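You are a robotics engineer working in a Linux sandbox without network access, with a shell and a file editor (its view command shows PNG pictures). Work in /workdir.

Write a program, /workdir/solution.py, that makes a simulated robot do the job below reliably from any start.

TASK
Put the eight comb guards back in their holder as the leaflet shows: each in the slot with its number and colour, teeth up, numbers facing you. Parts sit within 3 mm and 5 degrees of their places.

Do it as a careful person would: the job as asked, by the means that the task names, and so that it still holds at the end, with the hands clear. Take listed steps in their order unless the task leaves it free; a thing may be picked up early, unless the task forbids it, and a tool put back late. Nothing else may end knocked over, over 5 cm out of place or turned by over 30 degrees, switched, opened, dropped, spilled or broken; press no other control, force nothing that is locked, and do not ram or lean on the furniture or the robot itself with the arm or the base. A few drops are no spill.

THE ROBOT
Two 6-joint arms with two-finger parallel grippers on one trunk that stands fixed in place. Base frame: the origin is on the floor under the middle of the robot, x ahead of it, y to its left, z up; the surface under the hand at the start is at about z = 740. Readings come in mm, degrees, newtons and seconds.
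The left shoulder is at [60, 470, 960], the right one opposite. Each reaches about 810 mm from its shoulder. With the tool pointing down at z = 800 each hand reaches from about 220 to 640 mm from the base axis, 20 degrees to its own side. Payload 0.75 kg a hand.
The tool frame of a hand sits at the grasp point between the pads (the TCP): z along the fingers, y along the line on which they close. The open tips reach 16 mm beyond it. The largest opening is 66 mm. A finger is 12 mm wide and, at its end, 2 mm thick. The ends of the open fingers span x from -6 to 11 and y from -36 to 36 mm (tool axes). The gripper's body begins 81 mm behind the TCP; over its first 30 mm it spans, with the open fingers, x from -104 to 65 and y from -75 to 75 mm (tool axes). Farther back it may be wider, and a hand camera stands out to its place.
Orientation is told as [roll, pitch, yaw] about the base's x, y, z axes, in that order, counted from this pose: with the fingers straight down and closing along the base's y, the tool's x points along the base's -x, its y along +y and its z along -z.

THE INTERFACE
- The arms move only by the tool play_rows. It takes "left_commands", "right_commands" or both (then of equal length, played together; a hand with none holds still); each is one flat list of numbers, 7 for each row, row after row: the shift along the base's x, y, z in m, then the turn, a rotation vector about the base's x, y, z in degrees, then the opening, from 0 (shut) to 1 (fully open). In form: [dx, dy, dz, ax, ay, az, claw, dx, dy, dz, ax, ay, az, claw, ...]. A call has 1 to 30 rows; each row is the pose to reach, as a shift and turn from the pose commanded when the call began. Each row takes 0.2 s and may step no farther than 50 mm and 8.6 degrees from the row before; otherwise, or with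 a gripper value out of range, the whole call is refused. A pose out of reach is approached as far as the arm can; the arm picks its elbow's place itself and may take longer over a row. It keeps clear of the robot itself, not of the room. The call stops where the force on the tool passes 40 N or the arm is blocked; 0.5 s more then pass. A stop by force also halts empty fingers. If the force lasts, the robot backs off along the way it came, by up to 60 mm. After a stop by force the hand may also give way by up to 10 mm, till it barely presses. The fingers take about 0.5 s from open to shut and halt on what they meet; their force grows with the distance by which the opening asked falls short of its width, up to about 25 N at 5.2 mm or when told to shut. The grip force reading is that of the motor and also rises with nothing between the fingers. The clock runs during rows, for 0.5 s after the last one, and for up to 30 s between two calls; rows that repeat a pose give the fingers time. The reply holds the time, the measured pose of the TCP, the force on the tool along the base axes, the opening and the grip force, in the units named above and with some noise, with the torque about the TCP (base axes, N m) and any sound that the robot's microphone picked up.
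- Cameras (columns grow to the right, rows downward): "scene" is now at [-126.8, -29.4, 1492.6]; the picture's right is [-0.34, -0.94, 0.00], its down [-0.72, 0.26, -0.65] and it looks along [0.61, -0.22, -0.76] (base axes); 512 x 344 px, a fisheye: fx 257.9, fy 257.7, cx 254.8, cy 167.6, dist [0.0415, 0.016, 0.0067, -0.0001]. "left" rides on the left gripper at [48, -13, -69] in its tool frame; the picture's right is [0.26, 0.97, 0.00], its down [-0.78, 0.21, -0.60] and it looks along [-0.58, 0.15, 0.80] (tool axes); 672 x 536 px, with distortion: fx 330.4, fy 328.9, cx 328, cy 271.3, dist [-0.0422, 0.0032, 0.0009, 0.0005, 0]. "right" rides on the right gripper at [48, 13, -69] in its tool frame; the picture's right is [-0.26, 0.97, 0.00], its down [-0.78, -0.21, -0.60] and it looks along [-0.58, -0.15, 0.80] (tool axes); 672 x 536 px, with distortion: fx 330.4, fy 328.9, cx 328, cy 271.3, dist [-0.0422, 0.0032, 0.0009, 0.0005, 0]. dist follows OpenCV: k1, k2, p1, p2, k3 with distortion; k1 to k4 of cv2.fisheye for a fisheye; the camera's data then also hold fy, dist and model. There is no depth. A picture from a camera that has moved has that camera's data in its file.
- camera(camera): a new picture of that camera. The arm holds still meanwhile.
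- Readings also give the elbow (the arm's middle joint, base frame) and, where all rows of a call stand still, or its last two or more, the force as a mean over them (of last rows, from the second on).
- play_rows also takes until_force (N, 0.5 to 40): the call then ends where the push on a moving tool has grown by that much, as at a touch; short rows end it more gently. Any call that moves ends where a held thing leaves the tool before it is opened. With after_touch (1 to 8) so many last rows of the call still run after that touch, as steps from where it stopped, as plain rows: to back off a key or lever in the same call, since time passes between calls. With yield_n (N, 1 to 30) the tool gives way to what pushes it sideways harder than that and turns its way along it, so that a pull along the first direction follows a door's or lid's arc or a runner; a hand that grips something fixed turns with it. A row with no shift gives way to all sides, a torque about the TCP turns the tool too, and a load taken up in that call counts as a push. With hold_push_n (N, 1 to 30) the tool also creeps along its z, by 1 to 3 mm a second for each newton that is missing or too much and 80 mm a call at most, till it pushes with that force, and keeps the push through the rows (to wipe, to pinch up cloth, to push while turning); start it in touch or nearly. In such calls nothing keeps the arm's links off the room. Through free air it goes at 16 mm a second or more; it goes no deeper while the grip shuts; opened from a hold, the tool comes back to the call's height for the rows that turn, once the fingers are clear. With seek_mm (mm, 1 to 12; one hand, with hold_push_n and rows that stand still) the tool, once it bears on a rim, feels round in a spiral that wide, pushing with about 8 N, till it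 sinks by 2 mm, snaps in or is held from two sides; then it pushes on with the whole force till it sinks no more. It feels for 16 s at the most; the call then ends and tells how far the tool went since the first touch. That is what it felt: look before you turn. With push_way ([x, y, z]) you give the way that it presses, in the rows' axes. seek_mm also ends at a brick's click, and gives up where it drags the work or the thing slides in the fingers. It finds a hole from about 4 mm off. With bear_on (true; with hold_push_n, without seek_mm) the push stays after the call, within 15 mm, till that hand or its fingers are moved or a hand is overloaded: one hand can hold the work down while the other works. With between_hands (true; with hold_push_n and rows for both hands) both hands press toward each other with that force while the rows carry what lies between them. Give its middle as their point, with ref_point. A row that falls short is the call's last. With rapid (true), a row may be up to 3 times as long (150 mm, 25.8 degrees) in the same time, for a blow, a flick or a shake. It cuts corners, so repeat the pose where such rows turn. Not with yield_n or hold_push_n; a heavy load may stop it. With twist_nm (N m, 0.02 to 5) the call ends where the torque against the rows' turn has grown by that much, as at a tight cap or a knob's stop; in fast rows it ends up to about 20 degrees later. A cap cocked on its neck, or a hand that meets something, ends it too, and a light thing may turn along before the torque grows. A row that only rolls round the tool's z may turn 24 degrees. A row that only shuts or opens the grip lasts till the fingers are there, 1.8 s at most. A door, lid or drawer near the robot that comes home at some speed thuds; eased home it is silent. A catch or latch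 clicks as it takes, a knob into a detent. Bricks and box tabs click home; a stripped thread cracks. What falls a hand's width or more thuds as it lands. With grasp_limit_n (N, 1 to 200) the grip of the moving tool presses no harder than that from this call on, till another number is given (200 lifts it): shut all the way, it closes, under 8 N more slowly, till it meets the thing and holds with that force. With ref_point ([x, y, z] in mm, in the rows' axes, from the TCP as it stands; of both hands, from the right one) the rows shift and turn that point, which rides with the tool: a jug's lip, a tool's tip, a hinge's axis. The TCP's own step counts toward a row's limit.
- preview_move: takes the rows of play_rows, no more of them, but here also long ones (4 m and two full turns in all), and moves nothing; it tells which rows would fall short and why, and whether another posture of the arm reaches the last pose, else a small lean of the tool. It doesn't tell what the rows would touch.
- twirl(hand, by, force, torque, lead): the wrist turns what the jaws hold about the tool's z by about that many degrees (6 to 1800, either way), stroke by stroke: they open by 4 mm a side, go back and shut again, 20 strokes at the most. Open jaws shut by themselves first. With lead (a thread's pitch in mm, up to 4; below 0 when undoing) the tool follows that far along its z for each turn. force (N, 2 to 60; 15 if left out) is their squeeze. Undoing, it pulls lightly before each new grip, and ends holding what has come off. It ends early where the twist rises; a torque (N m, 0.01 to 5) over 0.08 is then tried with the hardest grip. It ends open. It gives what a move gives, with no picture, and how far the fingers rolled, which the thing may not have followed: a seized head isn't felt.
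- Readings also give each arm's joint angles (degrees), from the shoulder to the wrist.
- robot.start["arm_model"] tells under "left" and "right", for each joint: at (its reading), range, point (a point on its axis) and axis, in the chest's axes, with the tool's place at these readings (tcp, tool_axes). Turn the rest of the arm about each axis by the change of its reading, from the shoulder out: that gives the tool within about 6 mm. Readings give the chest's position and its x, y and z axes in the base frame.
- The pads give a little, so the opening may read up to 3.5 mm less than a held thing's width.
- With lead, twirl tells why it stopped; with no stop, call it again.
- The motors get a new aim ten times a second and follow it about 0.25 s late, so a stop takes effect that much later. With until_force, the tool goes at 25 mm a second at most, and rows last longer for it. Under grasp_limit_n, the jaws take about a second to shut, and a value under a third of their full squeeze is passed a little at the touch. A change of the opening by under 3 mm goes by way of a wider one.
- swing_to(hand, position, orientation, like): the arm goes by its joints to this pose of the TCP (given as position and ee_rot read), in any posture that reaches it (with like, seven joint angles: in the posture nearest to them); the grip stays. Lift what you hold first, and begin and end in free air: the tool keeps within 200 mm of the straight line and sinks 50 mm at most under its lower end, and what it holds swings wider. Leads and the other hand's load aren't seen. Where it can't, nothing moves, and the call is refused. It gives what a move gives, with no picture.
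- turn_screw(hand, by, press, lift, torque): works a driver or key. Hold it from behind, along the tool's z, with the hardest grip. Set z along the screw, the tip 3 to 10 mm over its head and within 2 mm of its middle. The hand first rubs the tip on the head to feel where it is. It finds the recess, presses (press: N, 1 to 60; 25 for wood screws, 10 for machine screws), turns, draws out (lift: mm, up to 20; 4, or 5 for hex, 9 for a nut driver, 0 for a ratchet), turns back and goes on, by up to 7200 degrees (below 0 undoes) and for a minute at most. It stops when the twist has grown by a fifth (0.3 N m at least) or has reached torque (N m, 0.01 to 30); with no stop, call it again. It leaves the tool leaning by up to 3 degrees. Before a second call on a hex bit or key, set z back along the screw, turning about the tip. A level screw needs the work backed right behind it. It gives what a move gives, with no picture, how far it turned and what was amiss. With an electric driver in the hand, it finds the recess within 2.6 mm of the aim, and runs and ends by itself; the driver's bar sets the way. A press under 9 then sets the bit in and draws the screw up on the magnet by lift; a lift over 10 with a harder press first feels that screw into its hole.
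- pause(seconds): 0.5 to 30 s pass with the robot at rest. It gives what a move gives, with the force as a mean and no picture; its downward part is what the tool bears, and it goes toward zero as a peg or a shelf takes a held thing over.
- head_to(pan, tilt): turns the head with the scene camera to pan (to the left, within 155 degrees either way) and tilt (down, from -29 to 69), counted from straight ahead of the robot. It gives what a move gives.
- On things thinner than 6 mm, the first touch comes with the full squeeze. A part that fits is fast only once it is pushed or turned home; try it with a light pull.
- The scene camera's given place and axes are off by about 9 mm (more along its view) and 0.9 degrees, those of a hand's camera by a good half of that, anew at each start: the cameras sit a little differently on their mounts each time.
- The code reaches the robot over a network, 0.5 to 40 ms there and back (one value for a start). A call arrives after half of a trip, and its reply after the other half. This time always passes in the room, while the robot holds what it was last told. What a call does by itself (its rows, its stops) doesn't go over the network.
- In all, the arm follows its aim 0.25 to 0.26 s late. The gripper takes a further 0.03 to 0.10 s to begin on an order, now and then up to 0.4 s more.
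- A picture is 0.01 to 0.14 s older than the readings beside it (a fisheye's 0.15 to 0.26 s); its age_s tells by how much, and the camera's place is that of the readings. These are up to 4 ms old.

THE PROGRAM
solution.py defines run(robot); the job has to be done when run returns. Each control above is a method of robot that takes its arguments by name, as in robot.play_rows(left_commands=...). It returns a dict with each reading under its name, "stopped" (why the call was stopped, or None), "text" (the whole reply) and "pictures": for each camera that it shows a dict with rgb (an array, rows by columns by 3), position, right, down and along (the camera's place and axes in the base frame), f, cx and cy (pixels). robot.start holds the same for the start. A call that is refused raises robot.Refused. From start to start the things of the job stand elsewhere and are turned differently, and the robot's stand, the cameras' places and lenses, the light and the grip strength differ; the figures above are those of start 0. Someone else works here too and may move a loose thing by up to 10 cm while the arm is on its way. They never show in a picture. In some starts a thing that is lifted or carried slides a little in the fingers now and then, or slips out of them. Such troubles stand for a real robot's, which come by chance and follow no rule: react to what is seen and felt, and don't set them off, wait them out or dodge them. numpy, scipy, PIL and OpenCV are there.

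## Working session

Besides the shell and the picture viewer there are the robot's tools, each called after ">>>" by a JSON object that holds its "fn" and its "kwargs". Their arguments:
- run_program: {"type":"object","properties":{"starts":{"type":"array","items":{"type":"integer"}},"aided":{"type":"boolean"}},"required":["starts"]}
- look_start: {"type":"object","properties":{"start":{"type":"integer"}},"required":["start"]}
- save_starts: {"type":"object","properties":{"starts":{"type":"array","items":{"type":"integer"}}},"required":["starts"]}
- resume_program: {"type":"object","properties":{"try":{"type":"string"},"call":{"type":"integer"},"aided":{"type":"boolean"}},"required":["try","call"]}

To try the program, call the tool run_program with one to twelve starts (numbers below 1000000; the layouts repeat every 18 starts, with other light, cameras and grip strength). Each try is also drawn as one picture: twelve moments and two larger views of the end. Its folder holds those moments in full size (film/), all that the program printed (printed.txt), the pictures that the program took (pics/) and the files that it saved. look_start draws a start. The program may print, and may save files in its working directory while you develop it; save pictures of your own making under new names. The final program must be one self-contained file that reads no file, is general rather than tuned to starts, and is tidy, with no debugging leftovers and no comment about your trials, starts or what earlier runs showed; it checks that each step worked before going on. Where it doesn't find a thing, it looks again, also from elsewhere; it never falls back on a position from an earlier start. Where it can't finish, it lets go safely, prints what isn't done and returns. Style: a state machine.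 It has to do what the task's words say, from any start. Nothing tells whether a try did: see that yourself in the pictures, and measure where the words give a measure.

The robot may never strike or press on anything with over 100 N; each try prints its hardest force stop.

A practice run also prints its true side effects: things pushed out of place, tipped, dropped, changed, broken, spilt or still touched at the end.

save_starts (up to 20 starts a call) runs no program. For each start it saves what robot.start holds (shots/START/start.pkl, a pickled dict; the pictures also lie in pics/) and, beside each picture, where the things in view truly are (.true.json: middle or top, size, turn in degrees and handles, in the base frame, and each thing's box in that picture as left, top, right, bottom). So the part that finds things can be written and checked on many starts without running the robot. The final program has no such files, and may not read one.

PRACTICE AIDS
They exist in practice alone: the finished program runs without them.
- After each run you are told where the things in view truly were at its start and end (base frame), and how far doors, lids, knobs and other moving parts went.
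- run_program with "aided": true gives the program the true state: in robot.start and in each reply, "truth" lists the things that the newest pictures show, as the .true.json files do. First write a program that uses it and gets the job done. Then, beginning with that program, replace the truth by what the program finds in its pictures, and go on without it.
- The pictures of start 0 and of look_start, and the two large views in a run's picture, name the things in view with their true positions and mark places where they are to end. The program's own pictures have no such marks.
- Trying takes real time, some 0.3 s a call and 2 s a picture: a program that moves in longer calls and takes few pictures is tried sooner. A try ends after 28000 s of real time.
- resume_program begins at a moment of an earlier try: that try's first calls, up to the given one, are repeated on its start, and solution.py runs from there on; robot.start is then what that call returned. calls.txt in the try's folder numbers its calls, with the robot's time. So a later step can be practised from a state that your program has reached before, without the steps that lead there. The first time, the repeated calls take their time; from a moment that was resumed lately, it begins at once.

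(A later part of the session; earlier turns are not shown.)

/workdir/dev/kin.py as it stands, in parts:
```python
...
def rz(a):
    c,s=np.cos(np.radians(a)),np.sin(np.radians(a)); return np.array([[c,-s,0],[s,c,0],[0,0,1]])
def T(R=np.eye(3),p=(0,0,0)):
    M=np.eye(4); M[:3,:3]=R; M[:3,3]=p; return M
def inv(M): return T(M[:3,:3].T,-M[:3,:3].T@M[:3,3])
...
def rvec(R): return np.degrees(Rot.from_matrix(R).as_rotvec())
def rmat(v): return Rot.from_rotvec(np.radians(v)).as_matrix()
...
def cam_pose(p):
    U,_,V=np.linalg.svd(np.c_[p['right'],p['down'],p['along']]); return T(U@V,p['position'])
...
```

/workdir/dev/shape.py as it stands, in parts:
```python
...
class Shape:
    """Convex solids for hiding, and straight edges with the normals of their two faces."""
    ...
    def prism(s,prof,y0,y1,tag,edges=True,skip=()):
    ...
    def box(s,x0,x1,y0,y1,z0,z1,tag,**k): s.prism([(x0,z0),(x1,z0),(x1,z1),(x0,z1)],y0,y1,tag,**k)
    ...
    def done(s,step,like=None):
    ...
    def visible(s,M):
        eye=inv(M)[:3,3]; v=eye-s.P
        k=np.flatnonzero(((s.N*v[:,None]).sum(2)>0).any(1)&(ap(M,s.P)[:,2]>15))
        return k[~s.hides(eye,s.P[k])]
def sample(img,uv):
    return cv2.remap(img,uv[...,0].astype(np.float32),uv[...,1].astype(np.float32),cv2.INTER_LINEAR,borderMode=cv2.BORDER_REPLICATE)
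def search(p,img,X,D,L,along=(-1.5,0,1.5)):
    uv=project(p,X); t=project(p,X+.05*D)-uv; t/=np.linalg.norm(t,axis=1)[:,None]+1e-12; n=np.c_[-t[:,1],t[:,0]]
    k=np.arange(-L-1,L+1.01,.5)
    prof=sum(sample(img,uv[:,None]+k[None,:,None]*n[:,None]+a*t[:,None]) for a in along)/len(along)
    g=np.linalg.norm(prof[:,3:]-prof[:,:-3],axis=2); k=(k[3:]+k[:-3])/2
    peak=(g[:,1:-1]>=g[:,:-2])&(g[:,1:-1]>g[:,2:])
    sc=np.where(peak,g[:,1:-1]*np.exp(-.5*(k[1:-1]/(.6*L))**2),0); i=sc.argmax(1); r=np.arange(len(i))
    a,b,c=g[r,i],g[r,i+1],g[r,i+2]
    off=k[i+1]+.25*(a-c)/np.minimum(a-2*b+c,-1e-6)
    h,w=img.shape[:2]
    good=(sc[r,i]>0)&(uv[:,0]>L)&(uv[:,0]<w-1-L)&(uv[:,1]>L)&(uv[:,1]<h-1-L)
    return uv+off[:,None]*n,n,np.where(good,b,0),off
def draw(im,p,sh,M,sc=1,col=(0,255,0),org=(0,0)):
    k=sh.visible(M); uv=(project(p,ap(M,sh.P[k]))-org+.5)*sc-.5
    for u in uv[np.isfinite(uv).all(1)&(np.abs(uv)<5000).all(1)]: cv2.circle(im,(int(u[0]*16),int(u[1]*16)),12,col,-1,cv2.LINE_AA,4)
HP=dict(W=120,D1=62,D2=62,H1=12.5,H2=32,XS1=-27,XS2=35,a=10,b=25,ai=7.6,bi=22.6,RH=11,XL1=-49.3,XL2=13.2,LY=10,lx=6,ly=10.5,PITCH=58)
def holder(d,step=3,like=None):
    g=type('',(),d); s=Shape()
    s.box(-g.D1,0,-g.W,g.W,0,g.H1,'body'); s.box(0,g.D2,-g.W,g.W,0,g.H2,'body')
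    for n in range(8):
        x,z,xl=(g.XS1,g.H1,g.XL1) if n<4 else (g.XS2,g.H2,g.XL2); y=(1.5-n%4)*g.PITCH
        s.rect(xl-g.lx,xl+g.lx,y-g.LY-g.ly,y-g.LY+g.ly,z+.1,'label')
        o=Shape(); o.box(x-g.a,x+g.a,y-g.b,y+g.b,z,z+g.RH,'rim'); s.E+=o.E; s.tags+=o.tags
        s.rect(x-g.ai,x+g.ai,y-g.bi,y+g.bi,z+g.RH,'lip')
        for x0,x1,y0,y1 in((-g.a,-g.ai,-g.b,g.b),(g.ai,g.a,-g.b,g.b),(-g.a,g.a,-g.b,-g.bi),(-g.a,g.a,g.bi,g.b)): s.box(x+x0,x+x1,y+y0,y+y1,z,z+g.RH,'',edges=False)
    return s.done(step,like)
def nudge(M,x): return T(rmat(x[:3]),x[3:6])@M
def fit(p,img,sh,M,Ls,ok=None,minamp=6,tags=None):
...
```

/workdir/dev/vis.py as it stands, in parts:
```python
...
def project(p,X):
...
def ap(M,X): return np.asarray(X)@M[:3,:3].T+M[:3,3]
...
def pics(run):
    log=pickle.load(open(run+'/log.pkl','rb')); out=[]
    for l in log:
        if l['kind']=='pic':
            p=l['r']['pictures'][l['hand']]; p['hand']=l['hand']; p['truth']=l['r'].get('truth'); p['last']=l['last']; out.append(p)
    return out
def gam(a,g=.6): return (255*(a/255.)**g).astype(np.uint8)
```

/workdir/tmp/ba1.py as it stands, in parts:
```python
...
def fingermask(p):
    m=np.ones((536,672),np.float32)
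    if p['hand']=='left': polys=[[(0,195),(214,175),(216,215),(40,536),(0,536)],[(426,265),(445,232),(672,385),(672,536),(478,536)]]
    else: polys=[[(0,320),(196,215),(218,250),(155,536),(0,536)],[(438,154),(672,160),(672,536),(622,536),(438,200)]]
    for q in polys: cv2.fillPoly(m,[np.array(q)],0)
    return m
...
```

View /workdir/tmp/t0.png

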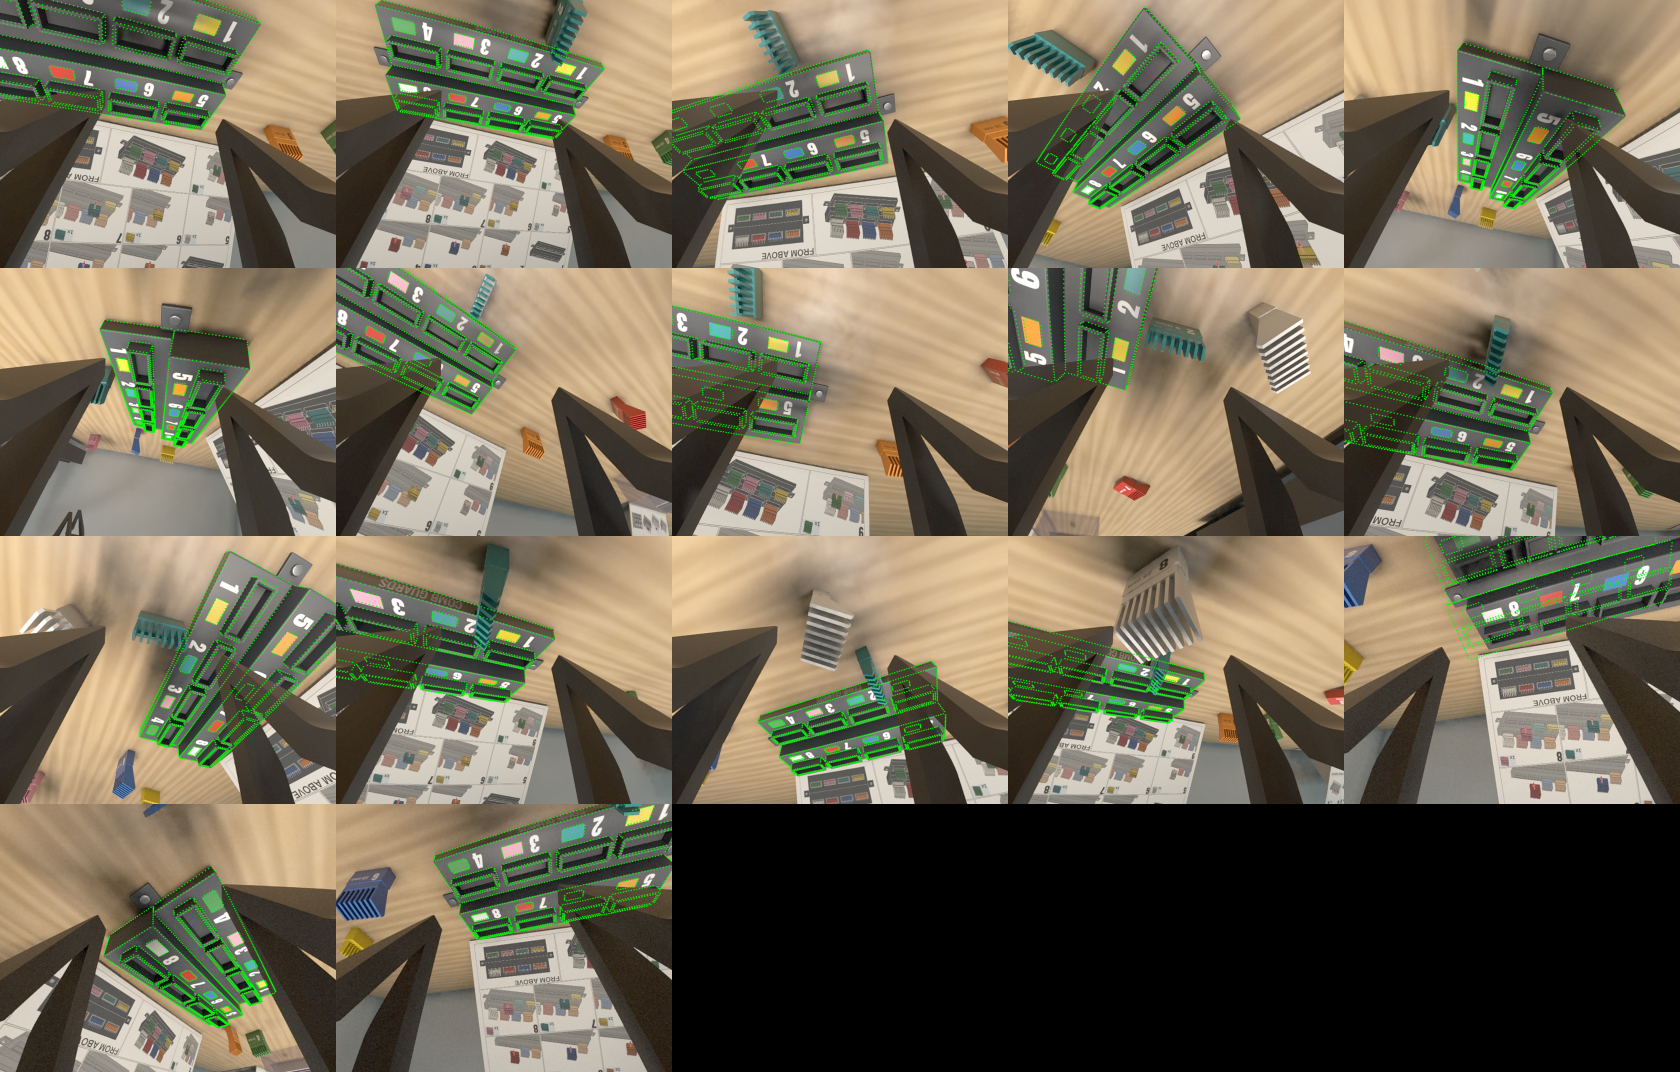

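```bash
cd /workdir && cat > tmp/ba2.py <<'E'
import sys; sys.path.insert(0,'dev')
from shape import *
from scipy.optimize import least_squares
from scipy.sparse import lil_matrix
P=pics('runs/005_start0')
exec(open('tmp/ba1.py').read().split("def fingermask")[1].split("def labels")[0].join(["def fingermask",""]))
Ms=pickle.load(open('tmp/hold0.pkl','rb')); del Ms[57]
LIN=len(sys.argv)>1 and sys.argv[1]=='lin'
ids=[i for i in Ms if P[i]['hand']=='left']
hp=dict(HP); keys=[k for k in hp if k!='PITCH']; like=holder(hp,2)
intr=np.zeros(5)
def cam(p,x):
    q=dict(p); q['f']=p['f']*(1+x[0]/100); q['fy']=p['fy']*(1+(x[0]+x[4])/100); q['cx']=p['cx']+x[1]; q['cy']=p['cy']+x[2]; q['dist']=np.array(p['dist'])+[x[3]/100,0,0,0,0]; return q
for outer in range(4):
    sh=holder(hp,like=like); O={}
    for i in ids:
        p=cam(P[i],intr); a=p['rgb'].astype(np.float32)
        if LIN: a=(a/255)**2.2*600
        img=cv2.GaussianBlur(a,(0,0),.5)
        Ms[i],o=fit(p,img,sh,Ms[i],[3,2] if outer<2 else [2],fingermask(p),minamp=5); O[i]=o
    nk=len(keys)
    def res(x):
        s=holder({**hp,**dict(zip(keys,x[:nk]))},like=like); out=[]
        for j,i in enumerate(ids):
            k,e,n,amp,r=O[i]; out.append(((e-project(cam(P[i],x[nk:nk+5]),ap(nudge(Ms[i],x[nk+5+6*j:nk+11+6*j]),s.P[k])))*n).sum(1)*np.sqrt(np.minimum(amp,25)/25))
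        return np.concatenate(out)
    x0=np.r_[[hp[k] for k in keys],intr,np.zeros(6*len(ids))]
    S=lil_matrix((sum(len(O[i][0]) for i in ids),len(x0))); S[:,:nk+5]=1; a=0
    for j,i in enumerate(ids): S[a:a+len(O[i][0]),nk+5+6*j:nk+11+6*j]=1; a+=len(O[i][0])
    x=x0.copy()
    from scipy.optimize._numdiff import approx_derivative
    for it in range(4):
        r=res(x); J=approx_derivative(res,x,method='2-point',abs_step=1e-3,sparsity=S.tocsr()).toarray(); w=1/(1+(r/.3)**2)
        x-=np.linalg.solve(J.T@(J*w[:,None])+1e-3*np.eye(len(x)),J.T@(w*r))
    hp.update(zip(keys,x[:nk])); intr=x[nk:nk+5]
    for j,i in enumerate(ids): Ms[i]=nudge(Ms[i],x[nk+5+6*j:nk+11+6*j])
print({k:round(float(v),2) for k,v in hp.items()},intr,np.median(np.abs(res(x))))
for i in ids:
    H=cam_pose(P[i])@Ms[i]; print(i,H[:3,3],rvec(H[:3,:3]))
pickle.dump((hp,intr,Ms),open('tmp/hold1.pkl','wb'))
sh=holder(hp,1)
ims=[]
for i,(x0,y0) in ((5,(150,20)),(2,(200,30))):
    im=cv2.resize(gam(P[i]['rgb'][y0:y0+200,x0:x0+330,::-1],.5),None,fx=4,fy=4,interpolation=cv2.INTER_CUBIC); draw(im,cam(P[i],intr),sh,Ms[i],4,org=(x0,y0)); ims.append(im)
cv2.imwrite('tmp/t0.png',np.vstack(ims))
E
export OMP_NUM_THREADS=1 OPENBLAS_NUM_THREADS=1; python3 tmp/ba2.py lin | head -1; time python3 tmp/ba2.py
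```

```text
{'W': 120.37, 'D1': 61.72, 'D2': 62.69, 'H1': 13.42, 'H2': 33.87, 'XS1': -27.06, 'XS2': 35.12, 'a': 9.56, 'b': 24.66, 'ai': 7.33, 'bi': 22.83, 'RH': 11.52, 'XL1': -48.59, 'XL2': 13.71, 'LY': 10.07, 'lx': 6.1, 'ly': 10.05, 'PITCH': 58.0} [ 0.14 -0.51  0.53  0.   -0.  ] 0.2319678958304901
{'W': 120.33, 'D1': 61.79, 'D2': 62.53, 'H1': 13.17, 'H2': 33.21, 'XS1': -26.88, 'XS2': 35.44, 'a': 9.63, 'b': 24.69, 'ai': 7.11, 'bi': 22.81, 'RH': 11.23, 'XL1': -48.59, 'XL2': 13.89, 'LY': 10.06, 'lx': 6.24, 'ly': 10.2, 'PITCH': 58.0} [-0.69 -0.3  -0.78 -0.05  0.08] 0.4204137440879646
2 [541.39  23.68 750.63] [-2.18  0.28 -0.64]
3 [539.14  20.55 749.07] [-1.93  0.36 -0.63]
4 [543.82  26.39 754.47] [-2.63 -0.04 -0.33]
5 [546.93  29.31 755.2 ] [-2.76 -0.06 -0.23]
6 [552.27  36.02 755.5 ] [-2.74 -0.47  0.68]
7 [557.12  38.44 755.42] [-2.58 -0.75  1.14]
8 [544.38  20.04 756.37] [-2.29  0.09 -0.64]
9 [547.44  26.29 754.96] [-1.   -0.68  0.18]
41 [546.51  23.43 749.97] [-1.82 -0.22 -0.24]
42 [542.38  23.82 752.23] [-2.44 -0.23 -0.17]
43 [543.38  27.51 752.62] [-2.95  0.22 -0.12]
46 [536.65  25.6  747.31] [-2.13  0.44 -0.48]
49 [538.54  25.   751.75] [-2.52  0.06  0.16]
52 [533.64  23.71 746.14] [-1.96  0.9  -0.29]
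real	0m6.595s
user	0m6.381s
sys	0m0.208s
```

View /workdir/tmp/t0.png

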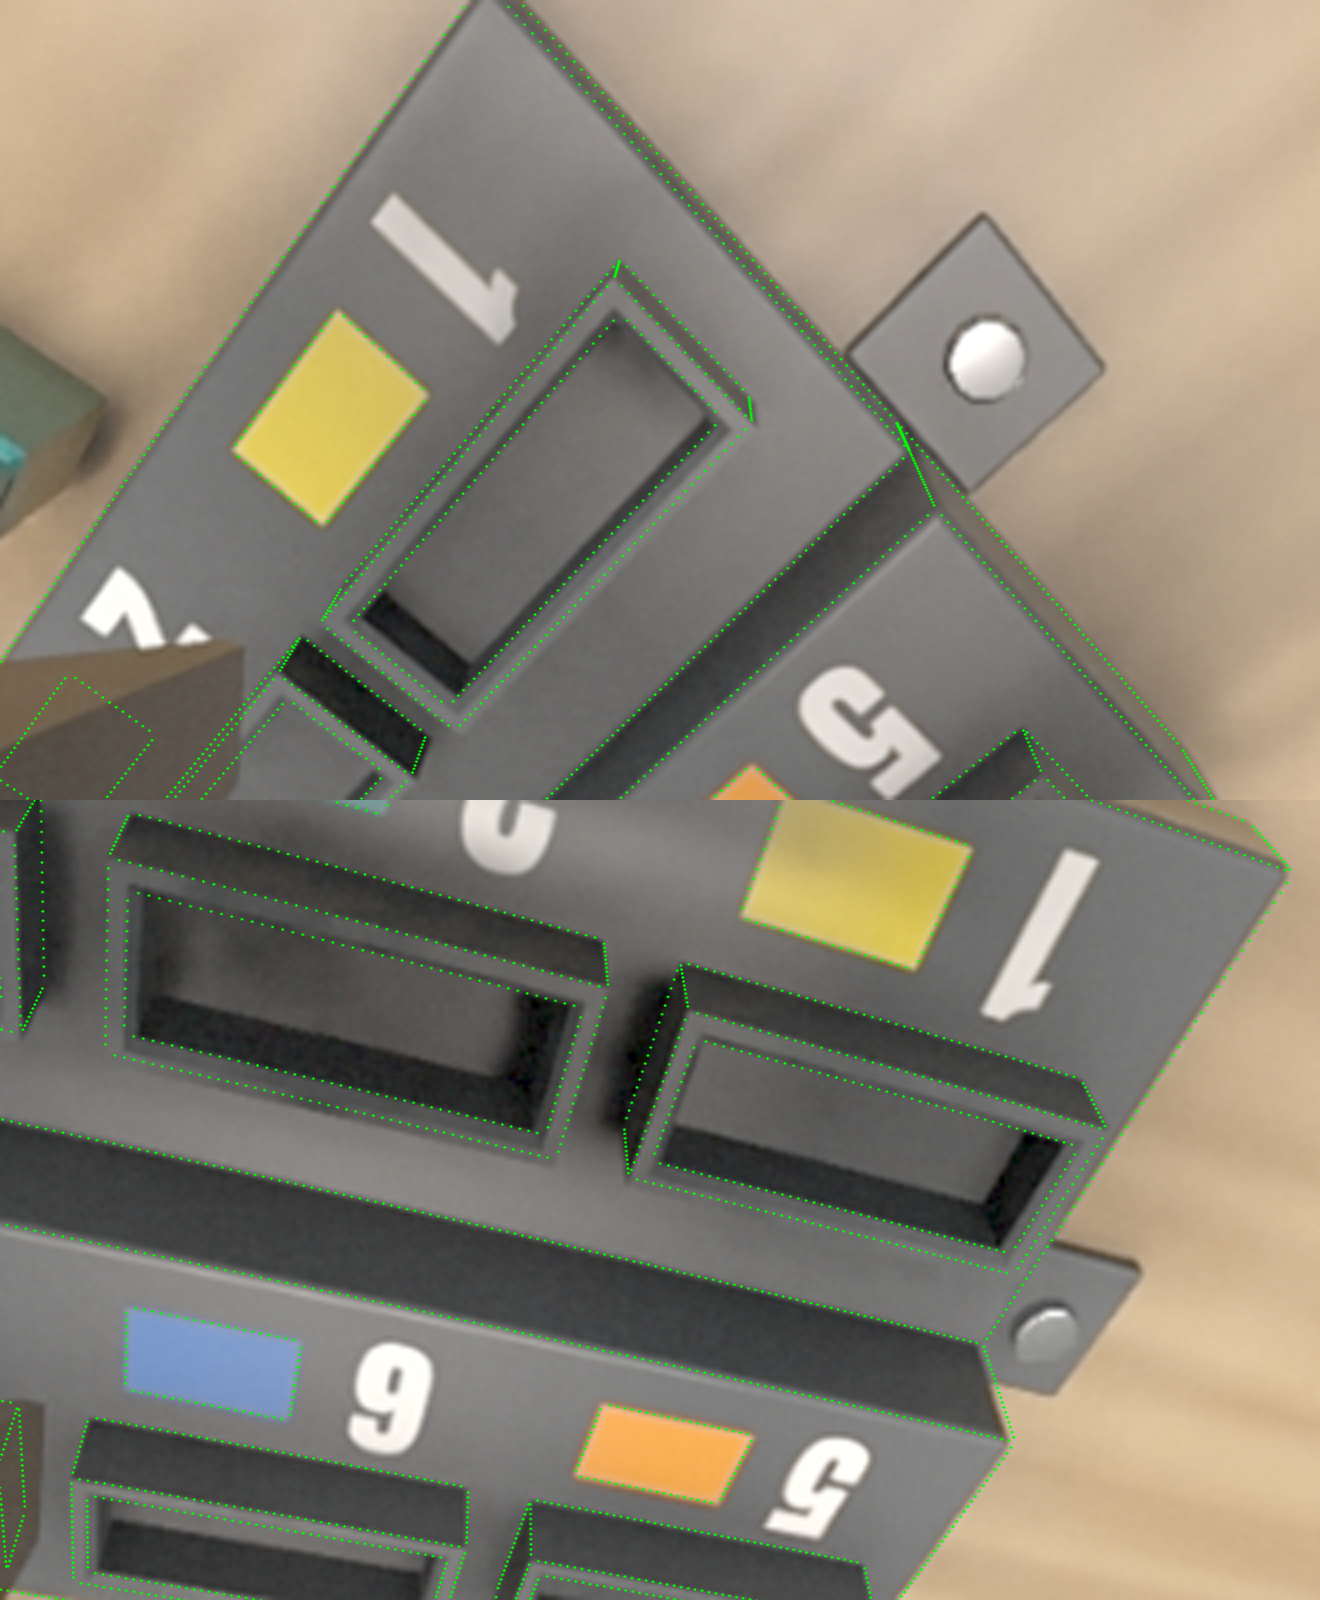

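```bash
cd /workdir && python3 - <<'E'
s=open('dev/shape.py').read()
a=s.index('def search'); b=s.index('def draw')
s=s[:a]+'''def linear(rgb,s=.5): return cv2.GaussianBlur((rgb.astype(np.float32)/255)**2.2,(0,0),s)
def search(p,img,X,D,L,along=(-1.5,0,1.5)):
    uv=project(p,X); t=project(p,X+.05*D)-uv; t/=np.linalg.norm(t,axis=1)[:,None]+1e-12; n=np.c_[-t[:,1],t[:,0]]
    k=np.arange(-L-2.5,L+2.51,.5)
    prof=sum(sample(img,uv[:,None]+k[None,:,None]*n[:,None]+a*t[:,None]) for a in along)/len(along)
    g=np.linalg.norm(prof[:,3:]-prof[:,:-3],axis=2); k=(k[3:]+k[:-3])/2
    m=prof.mean(2); lev=(m[:,:-7]+m[:,7:])/2; k=k[2:-2]
    peak=(g[:,2:-2]>=g[:,1:-3])&(g[:,2:-2]>g[:,3:-1]); amp=116*g[:,2:-2]/(lev+.004)**.55
    sc=np.where(peak,amp*np.exp(-.5*(k/(.6*L))**2),0); i=sc.argmax(1); r=np.arange(len(i))
    a,b,c=g[r,i+1],g[r,i+2],g[r,i+3]
    off=k[i]+.25*(a-c)/np.minimum(a-2*b+c,-1e-9)
    h,w=img.shape[:2]
    good=(sc[r,i]>0)&(uv[:,0]>L)&(uv[:,0]<w-1-L)&(uv[:,1]>L)&(uv[:,1]<h-1-L)
    off=np.where(good,off,0)
    return uv+off[:,None]*n,n,np.where(good,amp[r,i],0),off
'''+s[b:]
s+='''
NAMES=['yellow','teal','pink','green','orange','blue','red','white']
LEN=[3,6,10,13,16,19,22,25]
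def GP(n):
    H=52+2*n; xb=LEN[n]-3+(1.5 if n==0 else 0)
    return dict(HB=30,t=2.2,wt=21.5,xf=-6,zf=H-6,xp=xb-2,H=H,xb=xb,zb=H-5,xr=min(6,xb),hd=7,hw=22)
def guard(d,step=2,like=None):
    g=type('',(),d); s=Shape()
    s.box(-g.hd,g.hd,-g.hw,g.hw,0,g.HB,'foot')
    for y in np.linspace(-g.wt,g.wt-g.t,8):
        s.prism([(g.xf,g.HB),(g.xf,g.zf),(g.xp,g.H),(g.xb,g.zb),(g.xr,g.HB)],y,y+g.t,'fin',skip=(4,))
    return s.done(step,like)
def fingermask(p):
    m=np.ones((536,672),np.float32)
    if p['hand']=='left': polys=[[(0,195),(214,175),(216,215),(40,536),(0,536)],[(426,265),(445,232),(672,385),(672,536),(478,536)]]
    else: polys=[[(0,320),(196,215),(218,250),(155,536),(0,536)],[(438,154),(672,160),(672,536),(622,536),(438,200)]]
    for q in polys: cv2.fillPoly(m,[np.array(q)],0)
    return m
'''
open('dev/shape.py','w').write(s)
s=open('tmp/ba2.py').read()
s=s.replace('''a=p['rgb'].astype(np.float32)
        if LIN: a=(a/255)**2.2*600
        img=cv2.GaussianBlur(a,(0,0),.5)''','''img=linear(p['rgb'])''').replace("hp=dict(HP);","hp=dict(HP,H1=13.5,H2=34,RH=11.7,a=9.6,b=24.6,ai=7.5,bi=22.5,XL1=-48.6,XL2=13.6,ly=10);").replace("del Ms[57]","del Ms[57]; Ms=pickle.load(open('tmp/hold1.pkl','rb'))[2]").replace('range(4):\n    sh','range(8):\n    sh')
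open('tmp/ba2.py','w').write(s)
E
export OMP_NUM_THREADS=1 OPENBLAS_NUM_THREADS=1; python3 tmp/ba2.py | head -1
cat > tmp/g1.py <<'E'
import sys; sys.path.insert(0,'dev')
from shape import *
P=pics('runs/005_start0')
V=dict(red=range(17,23),green=range(26,34),orange=range(34,41),teal=range(41,48),white=range(48,56),pink=range(60,67),yellow=range(67,75),blue=range(75,83))
tr={t['name'].split()[0]:t for t in json.load(open('shots/0/pics/000_scene.true.json'))['things']}
out={}; ims=[]
for nm,ids in V.items():
    n=NAMES.index(nm); sh=guard(GP(n),2.5); t=tr[nm]; R=rz(t['yaw']+90); G=T(R,np.r_[t['centre'][:2],740]-R[:,0]*(t['size'][1]-14)/2)
    for i in ids:
        p=P[i]; img=linear(p['rgb']); ok=fingermask(p); best=None; rng=np.random.default_rng(0)
        for trial in range(60):
            x=rng.normal(size=6)*[2,2,2,5,5,4]
            M=inv(cam_pose(p))@T(rmat(x[:3])@G[:3,:3],G[:3,3]+x[3:]+[0,0,8])
            M,o=fit(p,img,sh,M,[14,8,5,3,2],ok,minamp=8)
            if o is None: continue
            sc=(np.minimum(o[3],30)*(np.abs(o[4])<.8)).sum()/len(sh.visible(M))
            if best is None or sc>best[0]: best=(sc,M)
        M=best[1]; out[i]=(n,M); H=cam_pose(p)@M; print(i,nm,round(best[0],1),H[:3,3]-G[:3,3],rvec(H[:3,:3]@G[:3,:3].T))
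        c=project(p,ap(M,[0,0,35])).astype(int); o=np.clip(c-110,0,[672-220,536-220])
        im=gam(p['rgb'][o[1]:o[1]+220,o[0]:o[0]+220,::-1]).copy(); draw(im,p,sh,M,org=o,col=(255,255,0)); cv2.putText(im,str(i),(5,20),0,.6,(255,255,255),2); ims.append(im)
pickle.dump(out,open('tmp/g0.pkl','wb'))
while len(ims)%8: ims.append(ims[0]*0)
cv2.imwrite('tmp/t0.png',np.vstack([np.hstack(ims[k:k+8]) for k in range(0,len(ims),8)]))
E
time python3 tmp/g1.py
```

```text
{'W': 120.4, 'D1': 61.75, 'D2': 62.76, 'H1': 13.42, 'H2': 33.68, 'XS1': -27.43, 'XS2': 34.99, 'a': 9.28, 'b': 24.66, 'ai': 7.51, 'bi': 22.84, 'RH': 11.59, 'XL1': -48.62, 'XL2': 13.81, 'LY': 10.1, 'lx': 6.1, 'ly': 10.06, 'PITCH': 58.0} [-0.1  -0.84 -1.07 -0.01  0.14] 0.17615933697283104
17 red 24.7 [ 3.01 -3.4   3.14] [-1.76 -0.96  0.42]
18 red 22.5 [ 2.51 -4.78  3.43] [-1.49 -1.67  0.65]
19 red 23.5 [ 1.47 -4.28  3.47] [-2.11 -2.22  0.53]
20 red 26.1 [ 1.97 -2.68  3.63] [-2.38 -1.62  0.8 ]
21 red 24.3 [ 0.14 -7.33 -0.42] [-1.69 -0.37  0.3 ]
22 red 22.1 [5.37 2.78 3.34] [-1.27 -1.97  1.03]
26 green 21.6 [ 3.36 -3.71  3.08] [-1.22 -1.12  0.49]
27 green 19.4 [ 2.12 -4.28  3.1 ] [-1.68 -2.    0.49]
28 green 24.6 [ 1.8  -3.06  3.54] [-2.51 -1.77  0.56]
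29 green 22.8 [ 2.71 -2.52  3.14] [-1.98 -0.88  0.57]
30 green 9.7 [14.07 -1.12  1.21] [-1.12  0.34  0.72]
31 green 18.0 [-4.08 -4.17  7.15] [-1.68  1.82  1.56]
32 green 22.2 [3.87 3.07 5.08] [-2.08 -2.34  1.68]
33 green 15.6 [ 6.82 -4.37 -1.23] [-1.43 -0.3  -0.31]
34 orange 21.9 [ 1.95 -5.08  3.23] [-2.2  -1.8  -0.29]
35 orange 22.5 [ 1.98 -3.94  3.36] [-2.87 -1.18 -0.18]
36 orange 24.2 [ 3.17 -4.17  3.51] [-2.41 -0.26 -0.35]
37 orange 26.4 [ 3.5  -4.99  2.98] [-1.7  -1.03 -0.22]
38 orange 22.7 [1.65 0.12 5.57] [-2.22 -2.28  0.66]
39 orange 21.0 [ 4.27 -0.18  4.74] [-2.55 -1.76  0.95]
40 orange 20.9 [-1.22 -2.75  3.98] [-1.82 -1.91  0.44]
41 teal 14.9 [-0.45 -6.66  3.91] [-2.15  0.18  0.17]
42 teal 13.7 [-1.78 -7.09  3.52] [-2.88 -0.73  0.62]
43 teal 16.8 [-1.9  -5.6   4.07] [-3.58 -0.4   0.49]
44 teal 14.7 [-0.66 -5.61  3.49] [-3.53  0.32  0.69]
45 teal 10.7 [-1.92 -0.35  2.09] [5.81 3.71 0.52]
46 teal 18.3 [-7.43 -4.62  5.31] [-2.23  3.01  0.38]
47 teal 15.9 [ 2.11 -0.11  6.21] [-3.94 -1.39  1.35]
48 white 23.3 [-2.   -7.45  3.41] [-1.96 -0.11  0.18]
49 white 23.2 [-4.25 -6.5   4.62] [-2.63  0.58  0.19]
50 white 21.6 [-2.82 -5.73  4.11] [-3.07  1.03  0.2 ]
51 white 24.3 [-1.37 -7.05  3.89] [-2.85  1.    0.68]
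52 white 11.9 [-9.01 -5.79  9.07] [-2.45  3.5  -0.08]
53 white 24.5 [-6.79 -1.62  5.5 ] [-2.01  0.82  0.42]
54 white 21.6 [ 3.38 -3.02  4.97] [-2.96 -0.28  1.09]
55 white 18.3 [ 0.29 -8.66 -1.23] [ 0.81 -0.88 -0.68]
60 pink 17.6 [-1.24  4.19  5.89] [-4.55 -4.62  1.81]
61 pink 23.6 [ 2.25 -4.38  5.4 ] [0.78 0.37 0.52]
62 pink 21.7 [-5.17 -2.8   4.66] [-0.61 -2.73  0.51]
63 pink 9.5 [-2.19  6.01  4.81] [-1.38 -2.84  1.39]
64 pink 20.0 [ 3.44 -5.27  0.66] [-2.99 -4.89  0.47]
65 pink 23.1 [ 7.24 -4.12  3.16] [ 1.61 -0.47  0.4 ]
66 pink 9.5 [-4.2   7.3   9.91] [-3.7   0.33  0.43]
67 yellow 14.7 [-3.08 -4.88  4.29] [2.16 0.46 0.35]
68 yellow 15.9 [ 4.26 -0.83  1.19] [-0.44 -6.54  2.07]
69 yellow 14.6 [4.16 1.6  5.6 ] [-6.74  3.25  0.22]
70 yellow 16.9 [6.26 0.08 4.72] [2.46 0.14 0.46]
71 yellow 11.3 [-6.98 -4.56  2.41] [ 1.8  -0.45 -0.05]
72 yellow 13.6 [-12.34   1.08   0.33] [ 5.06 11.21 -1.5 ]
73 yellow 8.2 [14.82  2.64  1.86] [-2.52  2.55  0.71]
74 yellow 15.6 [-0.08 -8.1   3.83] [ 1.95 -0.85 -0.03]
75 blue 20.6 [-9.15  3.11  5.82] [1.12 0.4  1.47]
76 blue 19.8 [-1.68  3.14  5.19] [1.04 0.96 1.1 ]
77 blue 20.8 [ 5.52 -0.26  5.39] [0.87 0.97 1.35]
78 blue 21.2 [-3.04 -6.19  5.35] [1.19 0.66 1.26]
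79 blue 11.1 [ -6.7  -10.48   1.37] [-0.39 -3.9   4.26]
80 blue 8.2 [ 9.69 -0.89  9.96] [-0.33 -0.85  5.69]
81 blue 2.3 [ 7.81  2.81 -0.29] [12.95  0.8   4.7 ]
82 blue 3.6 [15.52 -0.19  0.96] [ 0.35 -1.08 -3.43]
real	1m11.392s
user	1m11.248s
sys	0m0.103s
```

View /workdir/tmp/t0.png

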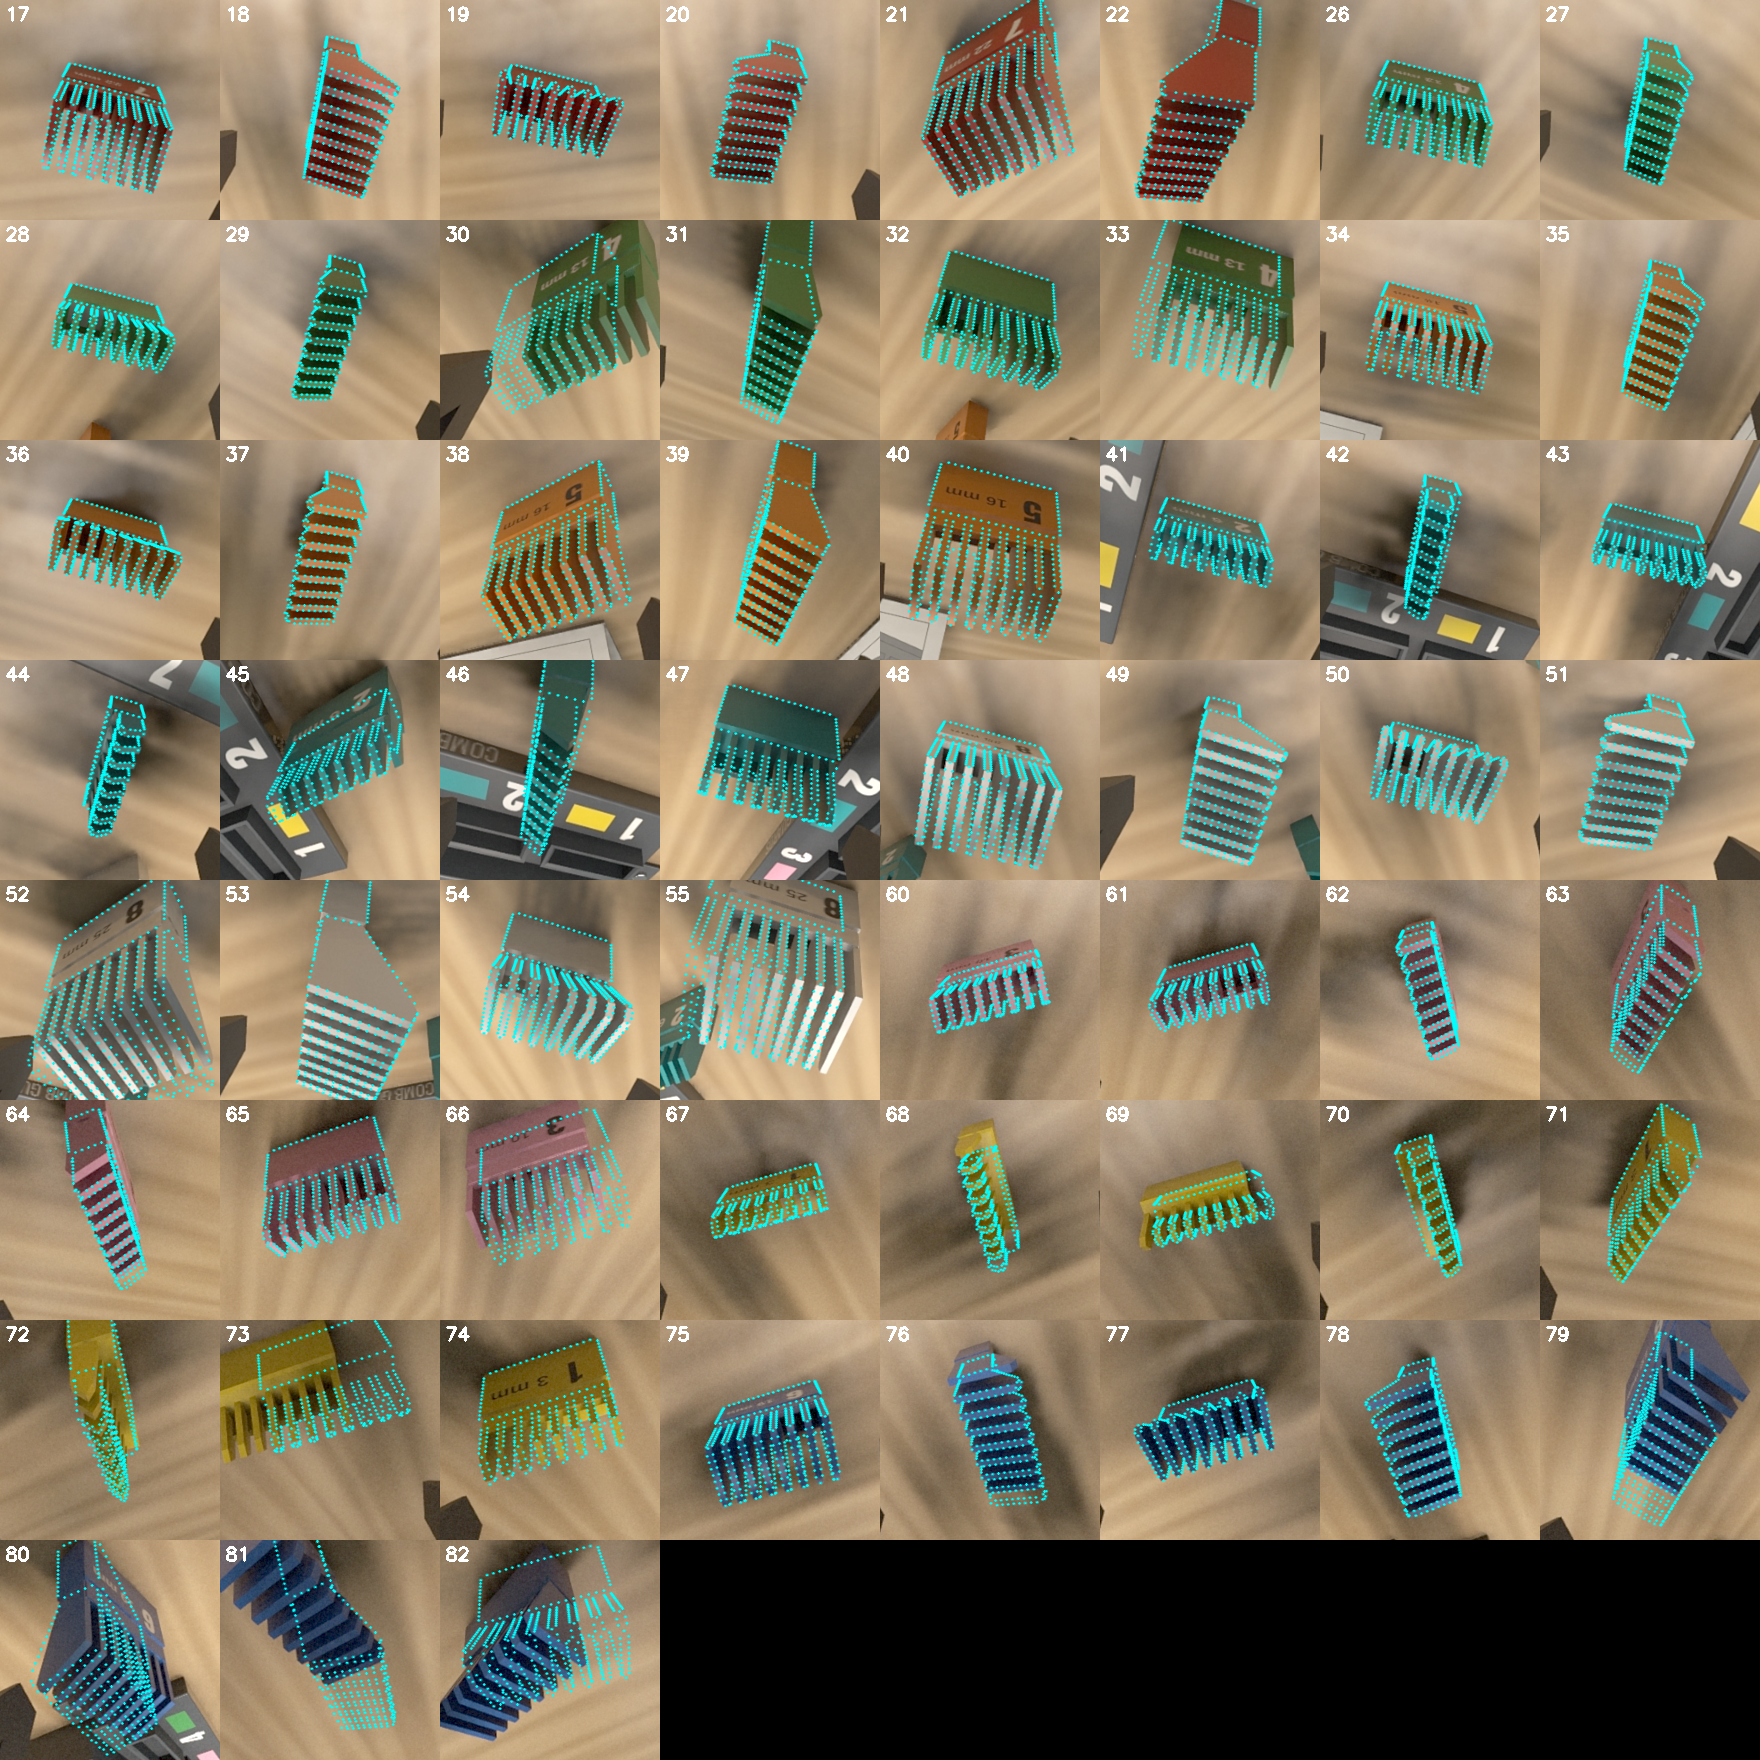

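```bash
cd /workdir && cat > tmp/g2.py <<'E'
import sys; sys.path.insert(0,'dev')
from shape import *
from scipy.optimize._numdiff import approx_derivative
P=pics('runs/005_start0'); G=pickle.load(open('tmp/g0.pkl','rb'))
bad=[30,33,45,52,55,60,62,63,64,66,68,69,72,73,76,79,80,81,82]
out={}; ims=[]
for n in range(8):
    ids=[i for i in G if G[i][0]==n and i not in bad]; Ms={i:G[i][1] for i in ids}
    gp=GP(n); keys=[k for k in gp if k not in('hw',)]; like=guard(gp,1.5); nk=len(keys); x00=np.array([gp[k] for k in keys],float)
    for outer in range(5):
        sh=guard(gp,like=like); O={}
        for i in ids: Ms[i],O[i]=fit(P[i],linear(P[i]['rgb']),sh,Ms[i],[3,2] if outer<2 else [2],fingermask(P[i]),minamp=5)
        def res(x):
            s=guard({**gp,**dict(zip(keys,x[:nk]))},like=like); o=[(x[:nk]-x00)*.1]
            for j,i in enumerate(ids):
                k,e,nn,amp,r=O[i]; o.append(((e-project(P[i],ap(nudge(Ms[i],x[nk+6*j:nk+6+6*j]),s.P[k])))*nn).sum(1)*np.sqrt(np.minimum(amp,25)/25))
            return np.concatenate(o)
        x=np.r_[[gp[k] for k in keys],np.zeros(6*len(ids))]
        for it in range(3):
            r=res(x); J=approx_derivative(res,x,method='2-point',abs_step=1e-3); w=1/(1+(r/.3)**2)
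            x-=np.linalg.solve(J.T@(J*w[:,None])+1e-3*np.eye(len(x)),J.T@(w*r))
        gp.update(zip(keys,x[:nk]))
        for j,i in enumerate(ids): Ms[i]=nudge(Ms[i],x[nk+6*j:nk+6+6*j])
    print(NAMES[n],len(ids),{k:round(float(v),2) for k,v in gp.items()},round(np.median(np.abs(res(x))),3))
    for i in ids: out[i]=(n,Ms[i],gp)
hp,intr,HM=pickle.load(open('tmp/hold1.pkl','rb'))
for i in HM:
    if i in out:
        C=inv(HM[i]); g=out[i][1]; print(i,'scale',-(C[:3,:3]@g[:3,3])[2]/C[2,3],rvec((C@g)[:3,:3]))
for i,(x0,y0) in ((40,(230,40)),(74,(170,40)),(47,(220,50)),(21,(210,0))):
    n,M,gp=out[i]; c=project(P[i],ap(M,[0,0,35])).astype(int); x0,y0=np.clip(c-100,0,300)
    im=cv2.resize(gam(P[i]['rgb'][y0:y0+200,x0:x0+200,::-1],.55),None,fx=4,fy=4,interpolation=cv2.INTER_CUBIC); draw(im,P[i],guard(gp,1.5),M,4,org=(x0,y0),col=(255,255,0)); ims.append(im)
cv2.imwrite('tmp/t0.png',np.vstack([np.hstack(ims[:2]),np.hstack(ims[2:])]))
pickle.dump(out,open('tmp/g1.pkl','wb'))
E
export OMP_NUM_THREADS=1 OPENBLAS_NUM_THREADS=1; time python3 tmp/g2.py
```

```text
yellow 4 {'HB': 27.65, 't': 2.27, 'wt': 21.68, 'xf': -5.76, 'zf': 44.38, 'xp': -1.52, 'H': 50.4, 'xb': 0.59, 'zb': 46.16, 'xr': 2.19, 'hd': 6.83, 'hw': 22.0} 0.16
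teal 6 {'HB': 26.67, 't': 2.28, 'wt': 21.72, 'xf': -5.79, 'zf': 46.44, 'xp': 1.65, 'H': 52.15, 'xb': 3.69, 'zb': 47.97, 'xr': 5.41, 'hd': 7.06, 'hw': 22.0} 0.205
pink 2 {'HB': 26.3, 't': 2.26, 'wt': 21.58, 'xf': -4.51, 'zf': 48.0, 'xp': 6.46, 'H': 53.91, 'xb': 8.4, 'zb': 49.97, 'xr': 7.3, 'hd': 7.78, 'hw': 22.0} 0.114
green 6 {'HB': 28.85, 't': 2.26, 'wt': 21.64, 'xf': -5.86, 'zf': 50.85, 'xp': 8.1, 'H': 56.72, 'xb': 9.98, 'zb': 52.47, 'xr': 6.62, 'hd': 7.03, 'hw': 22.0} 0.117
orange 7 {'HB': 27.57, 't': 2.25, 'wt': 21.65, 'xf': -5.68, 'zf': 52.8, 'xp': 11.48, 'H': 58.67, 'xb': 13.44, 'zb': 54.5, 'xr': 6.64, 'hd': 7.02, 'hw': 22.0} 0.131
blue 3 {'HB': 29.52, 't': 2.22, 'wt': 21.59, 'xf': -5.62, 'zf': 54.49, 'xp': 14.69, 'H': 60.45, 'xb': 16.61, 'zb': 56.09, 'xr': 7.9, 'hd': 7.11, 'hw': 22.0} 0.145
red 6 {'HB': 27.92, 't': 2.24, 'wt': 21.65, 'xf': -5.97, 'zf': 56.89, 'xp': 17.54, 'H': 62.85, 'xb': 19.57, 'zb': 58.84, 'xr': 6.96, 'hd': 7.05, 'hw': 22.0} 0.098
white 6 {'HB': 27.56, 't': 2.25, 'wt': 21.61, 'xf': -6.32, 'zf': 58.75, 'xp': 20.25, 'H': 64.95, 'xb': 22.31, 'zb': 60.87, 'xr': 6.78, 'hd': 7.01, 'hw': 22.0} 0.088
41 scale 1.02841357663206 [-0.24 -0.55 96.51]
42 scale 1.0317100718040066 [-0.2  -0.36 96.6 ]
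43 scale 1.0355695381289336 [-0.02 -0.96 96.31]
46 scale 1.0048522685374692 [ 2.57  0.91 96.7 ]
49 scale 1.0392348209408027 [-0.54 -0.04 54.06]
real	0m13.647s
user	0m13.022s
sys	0m0.438s
```

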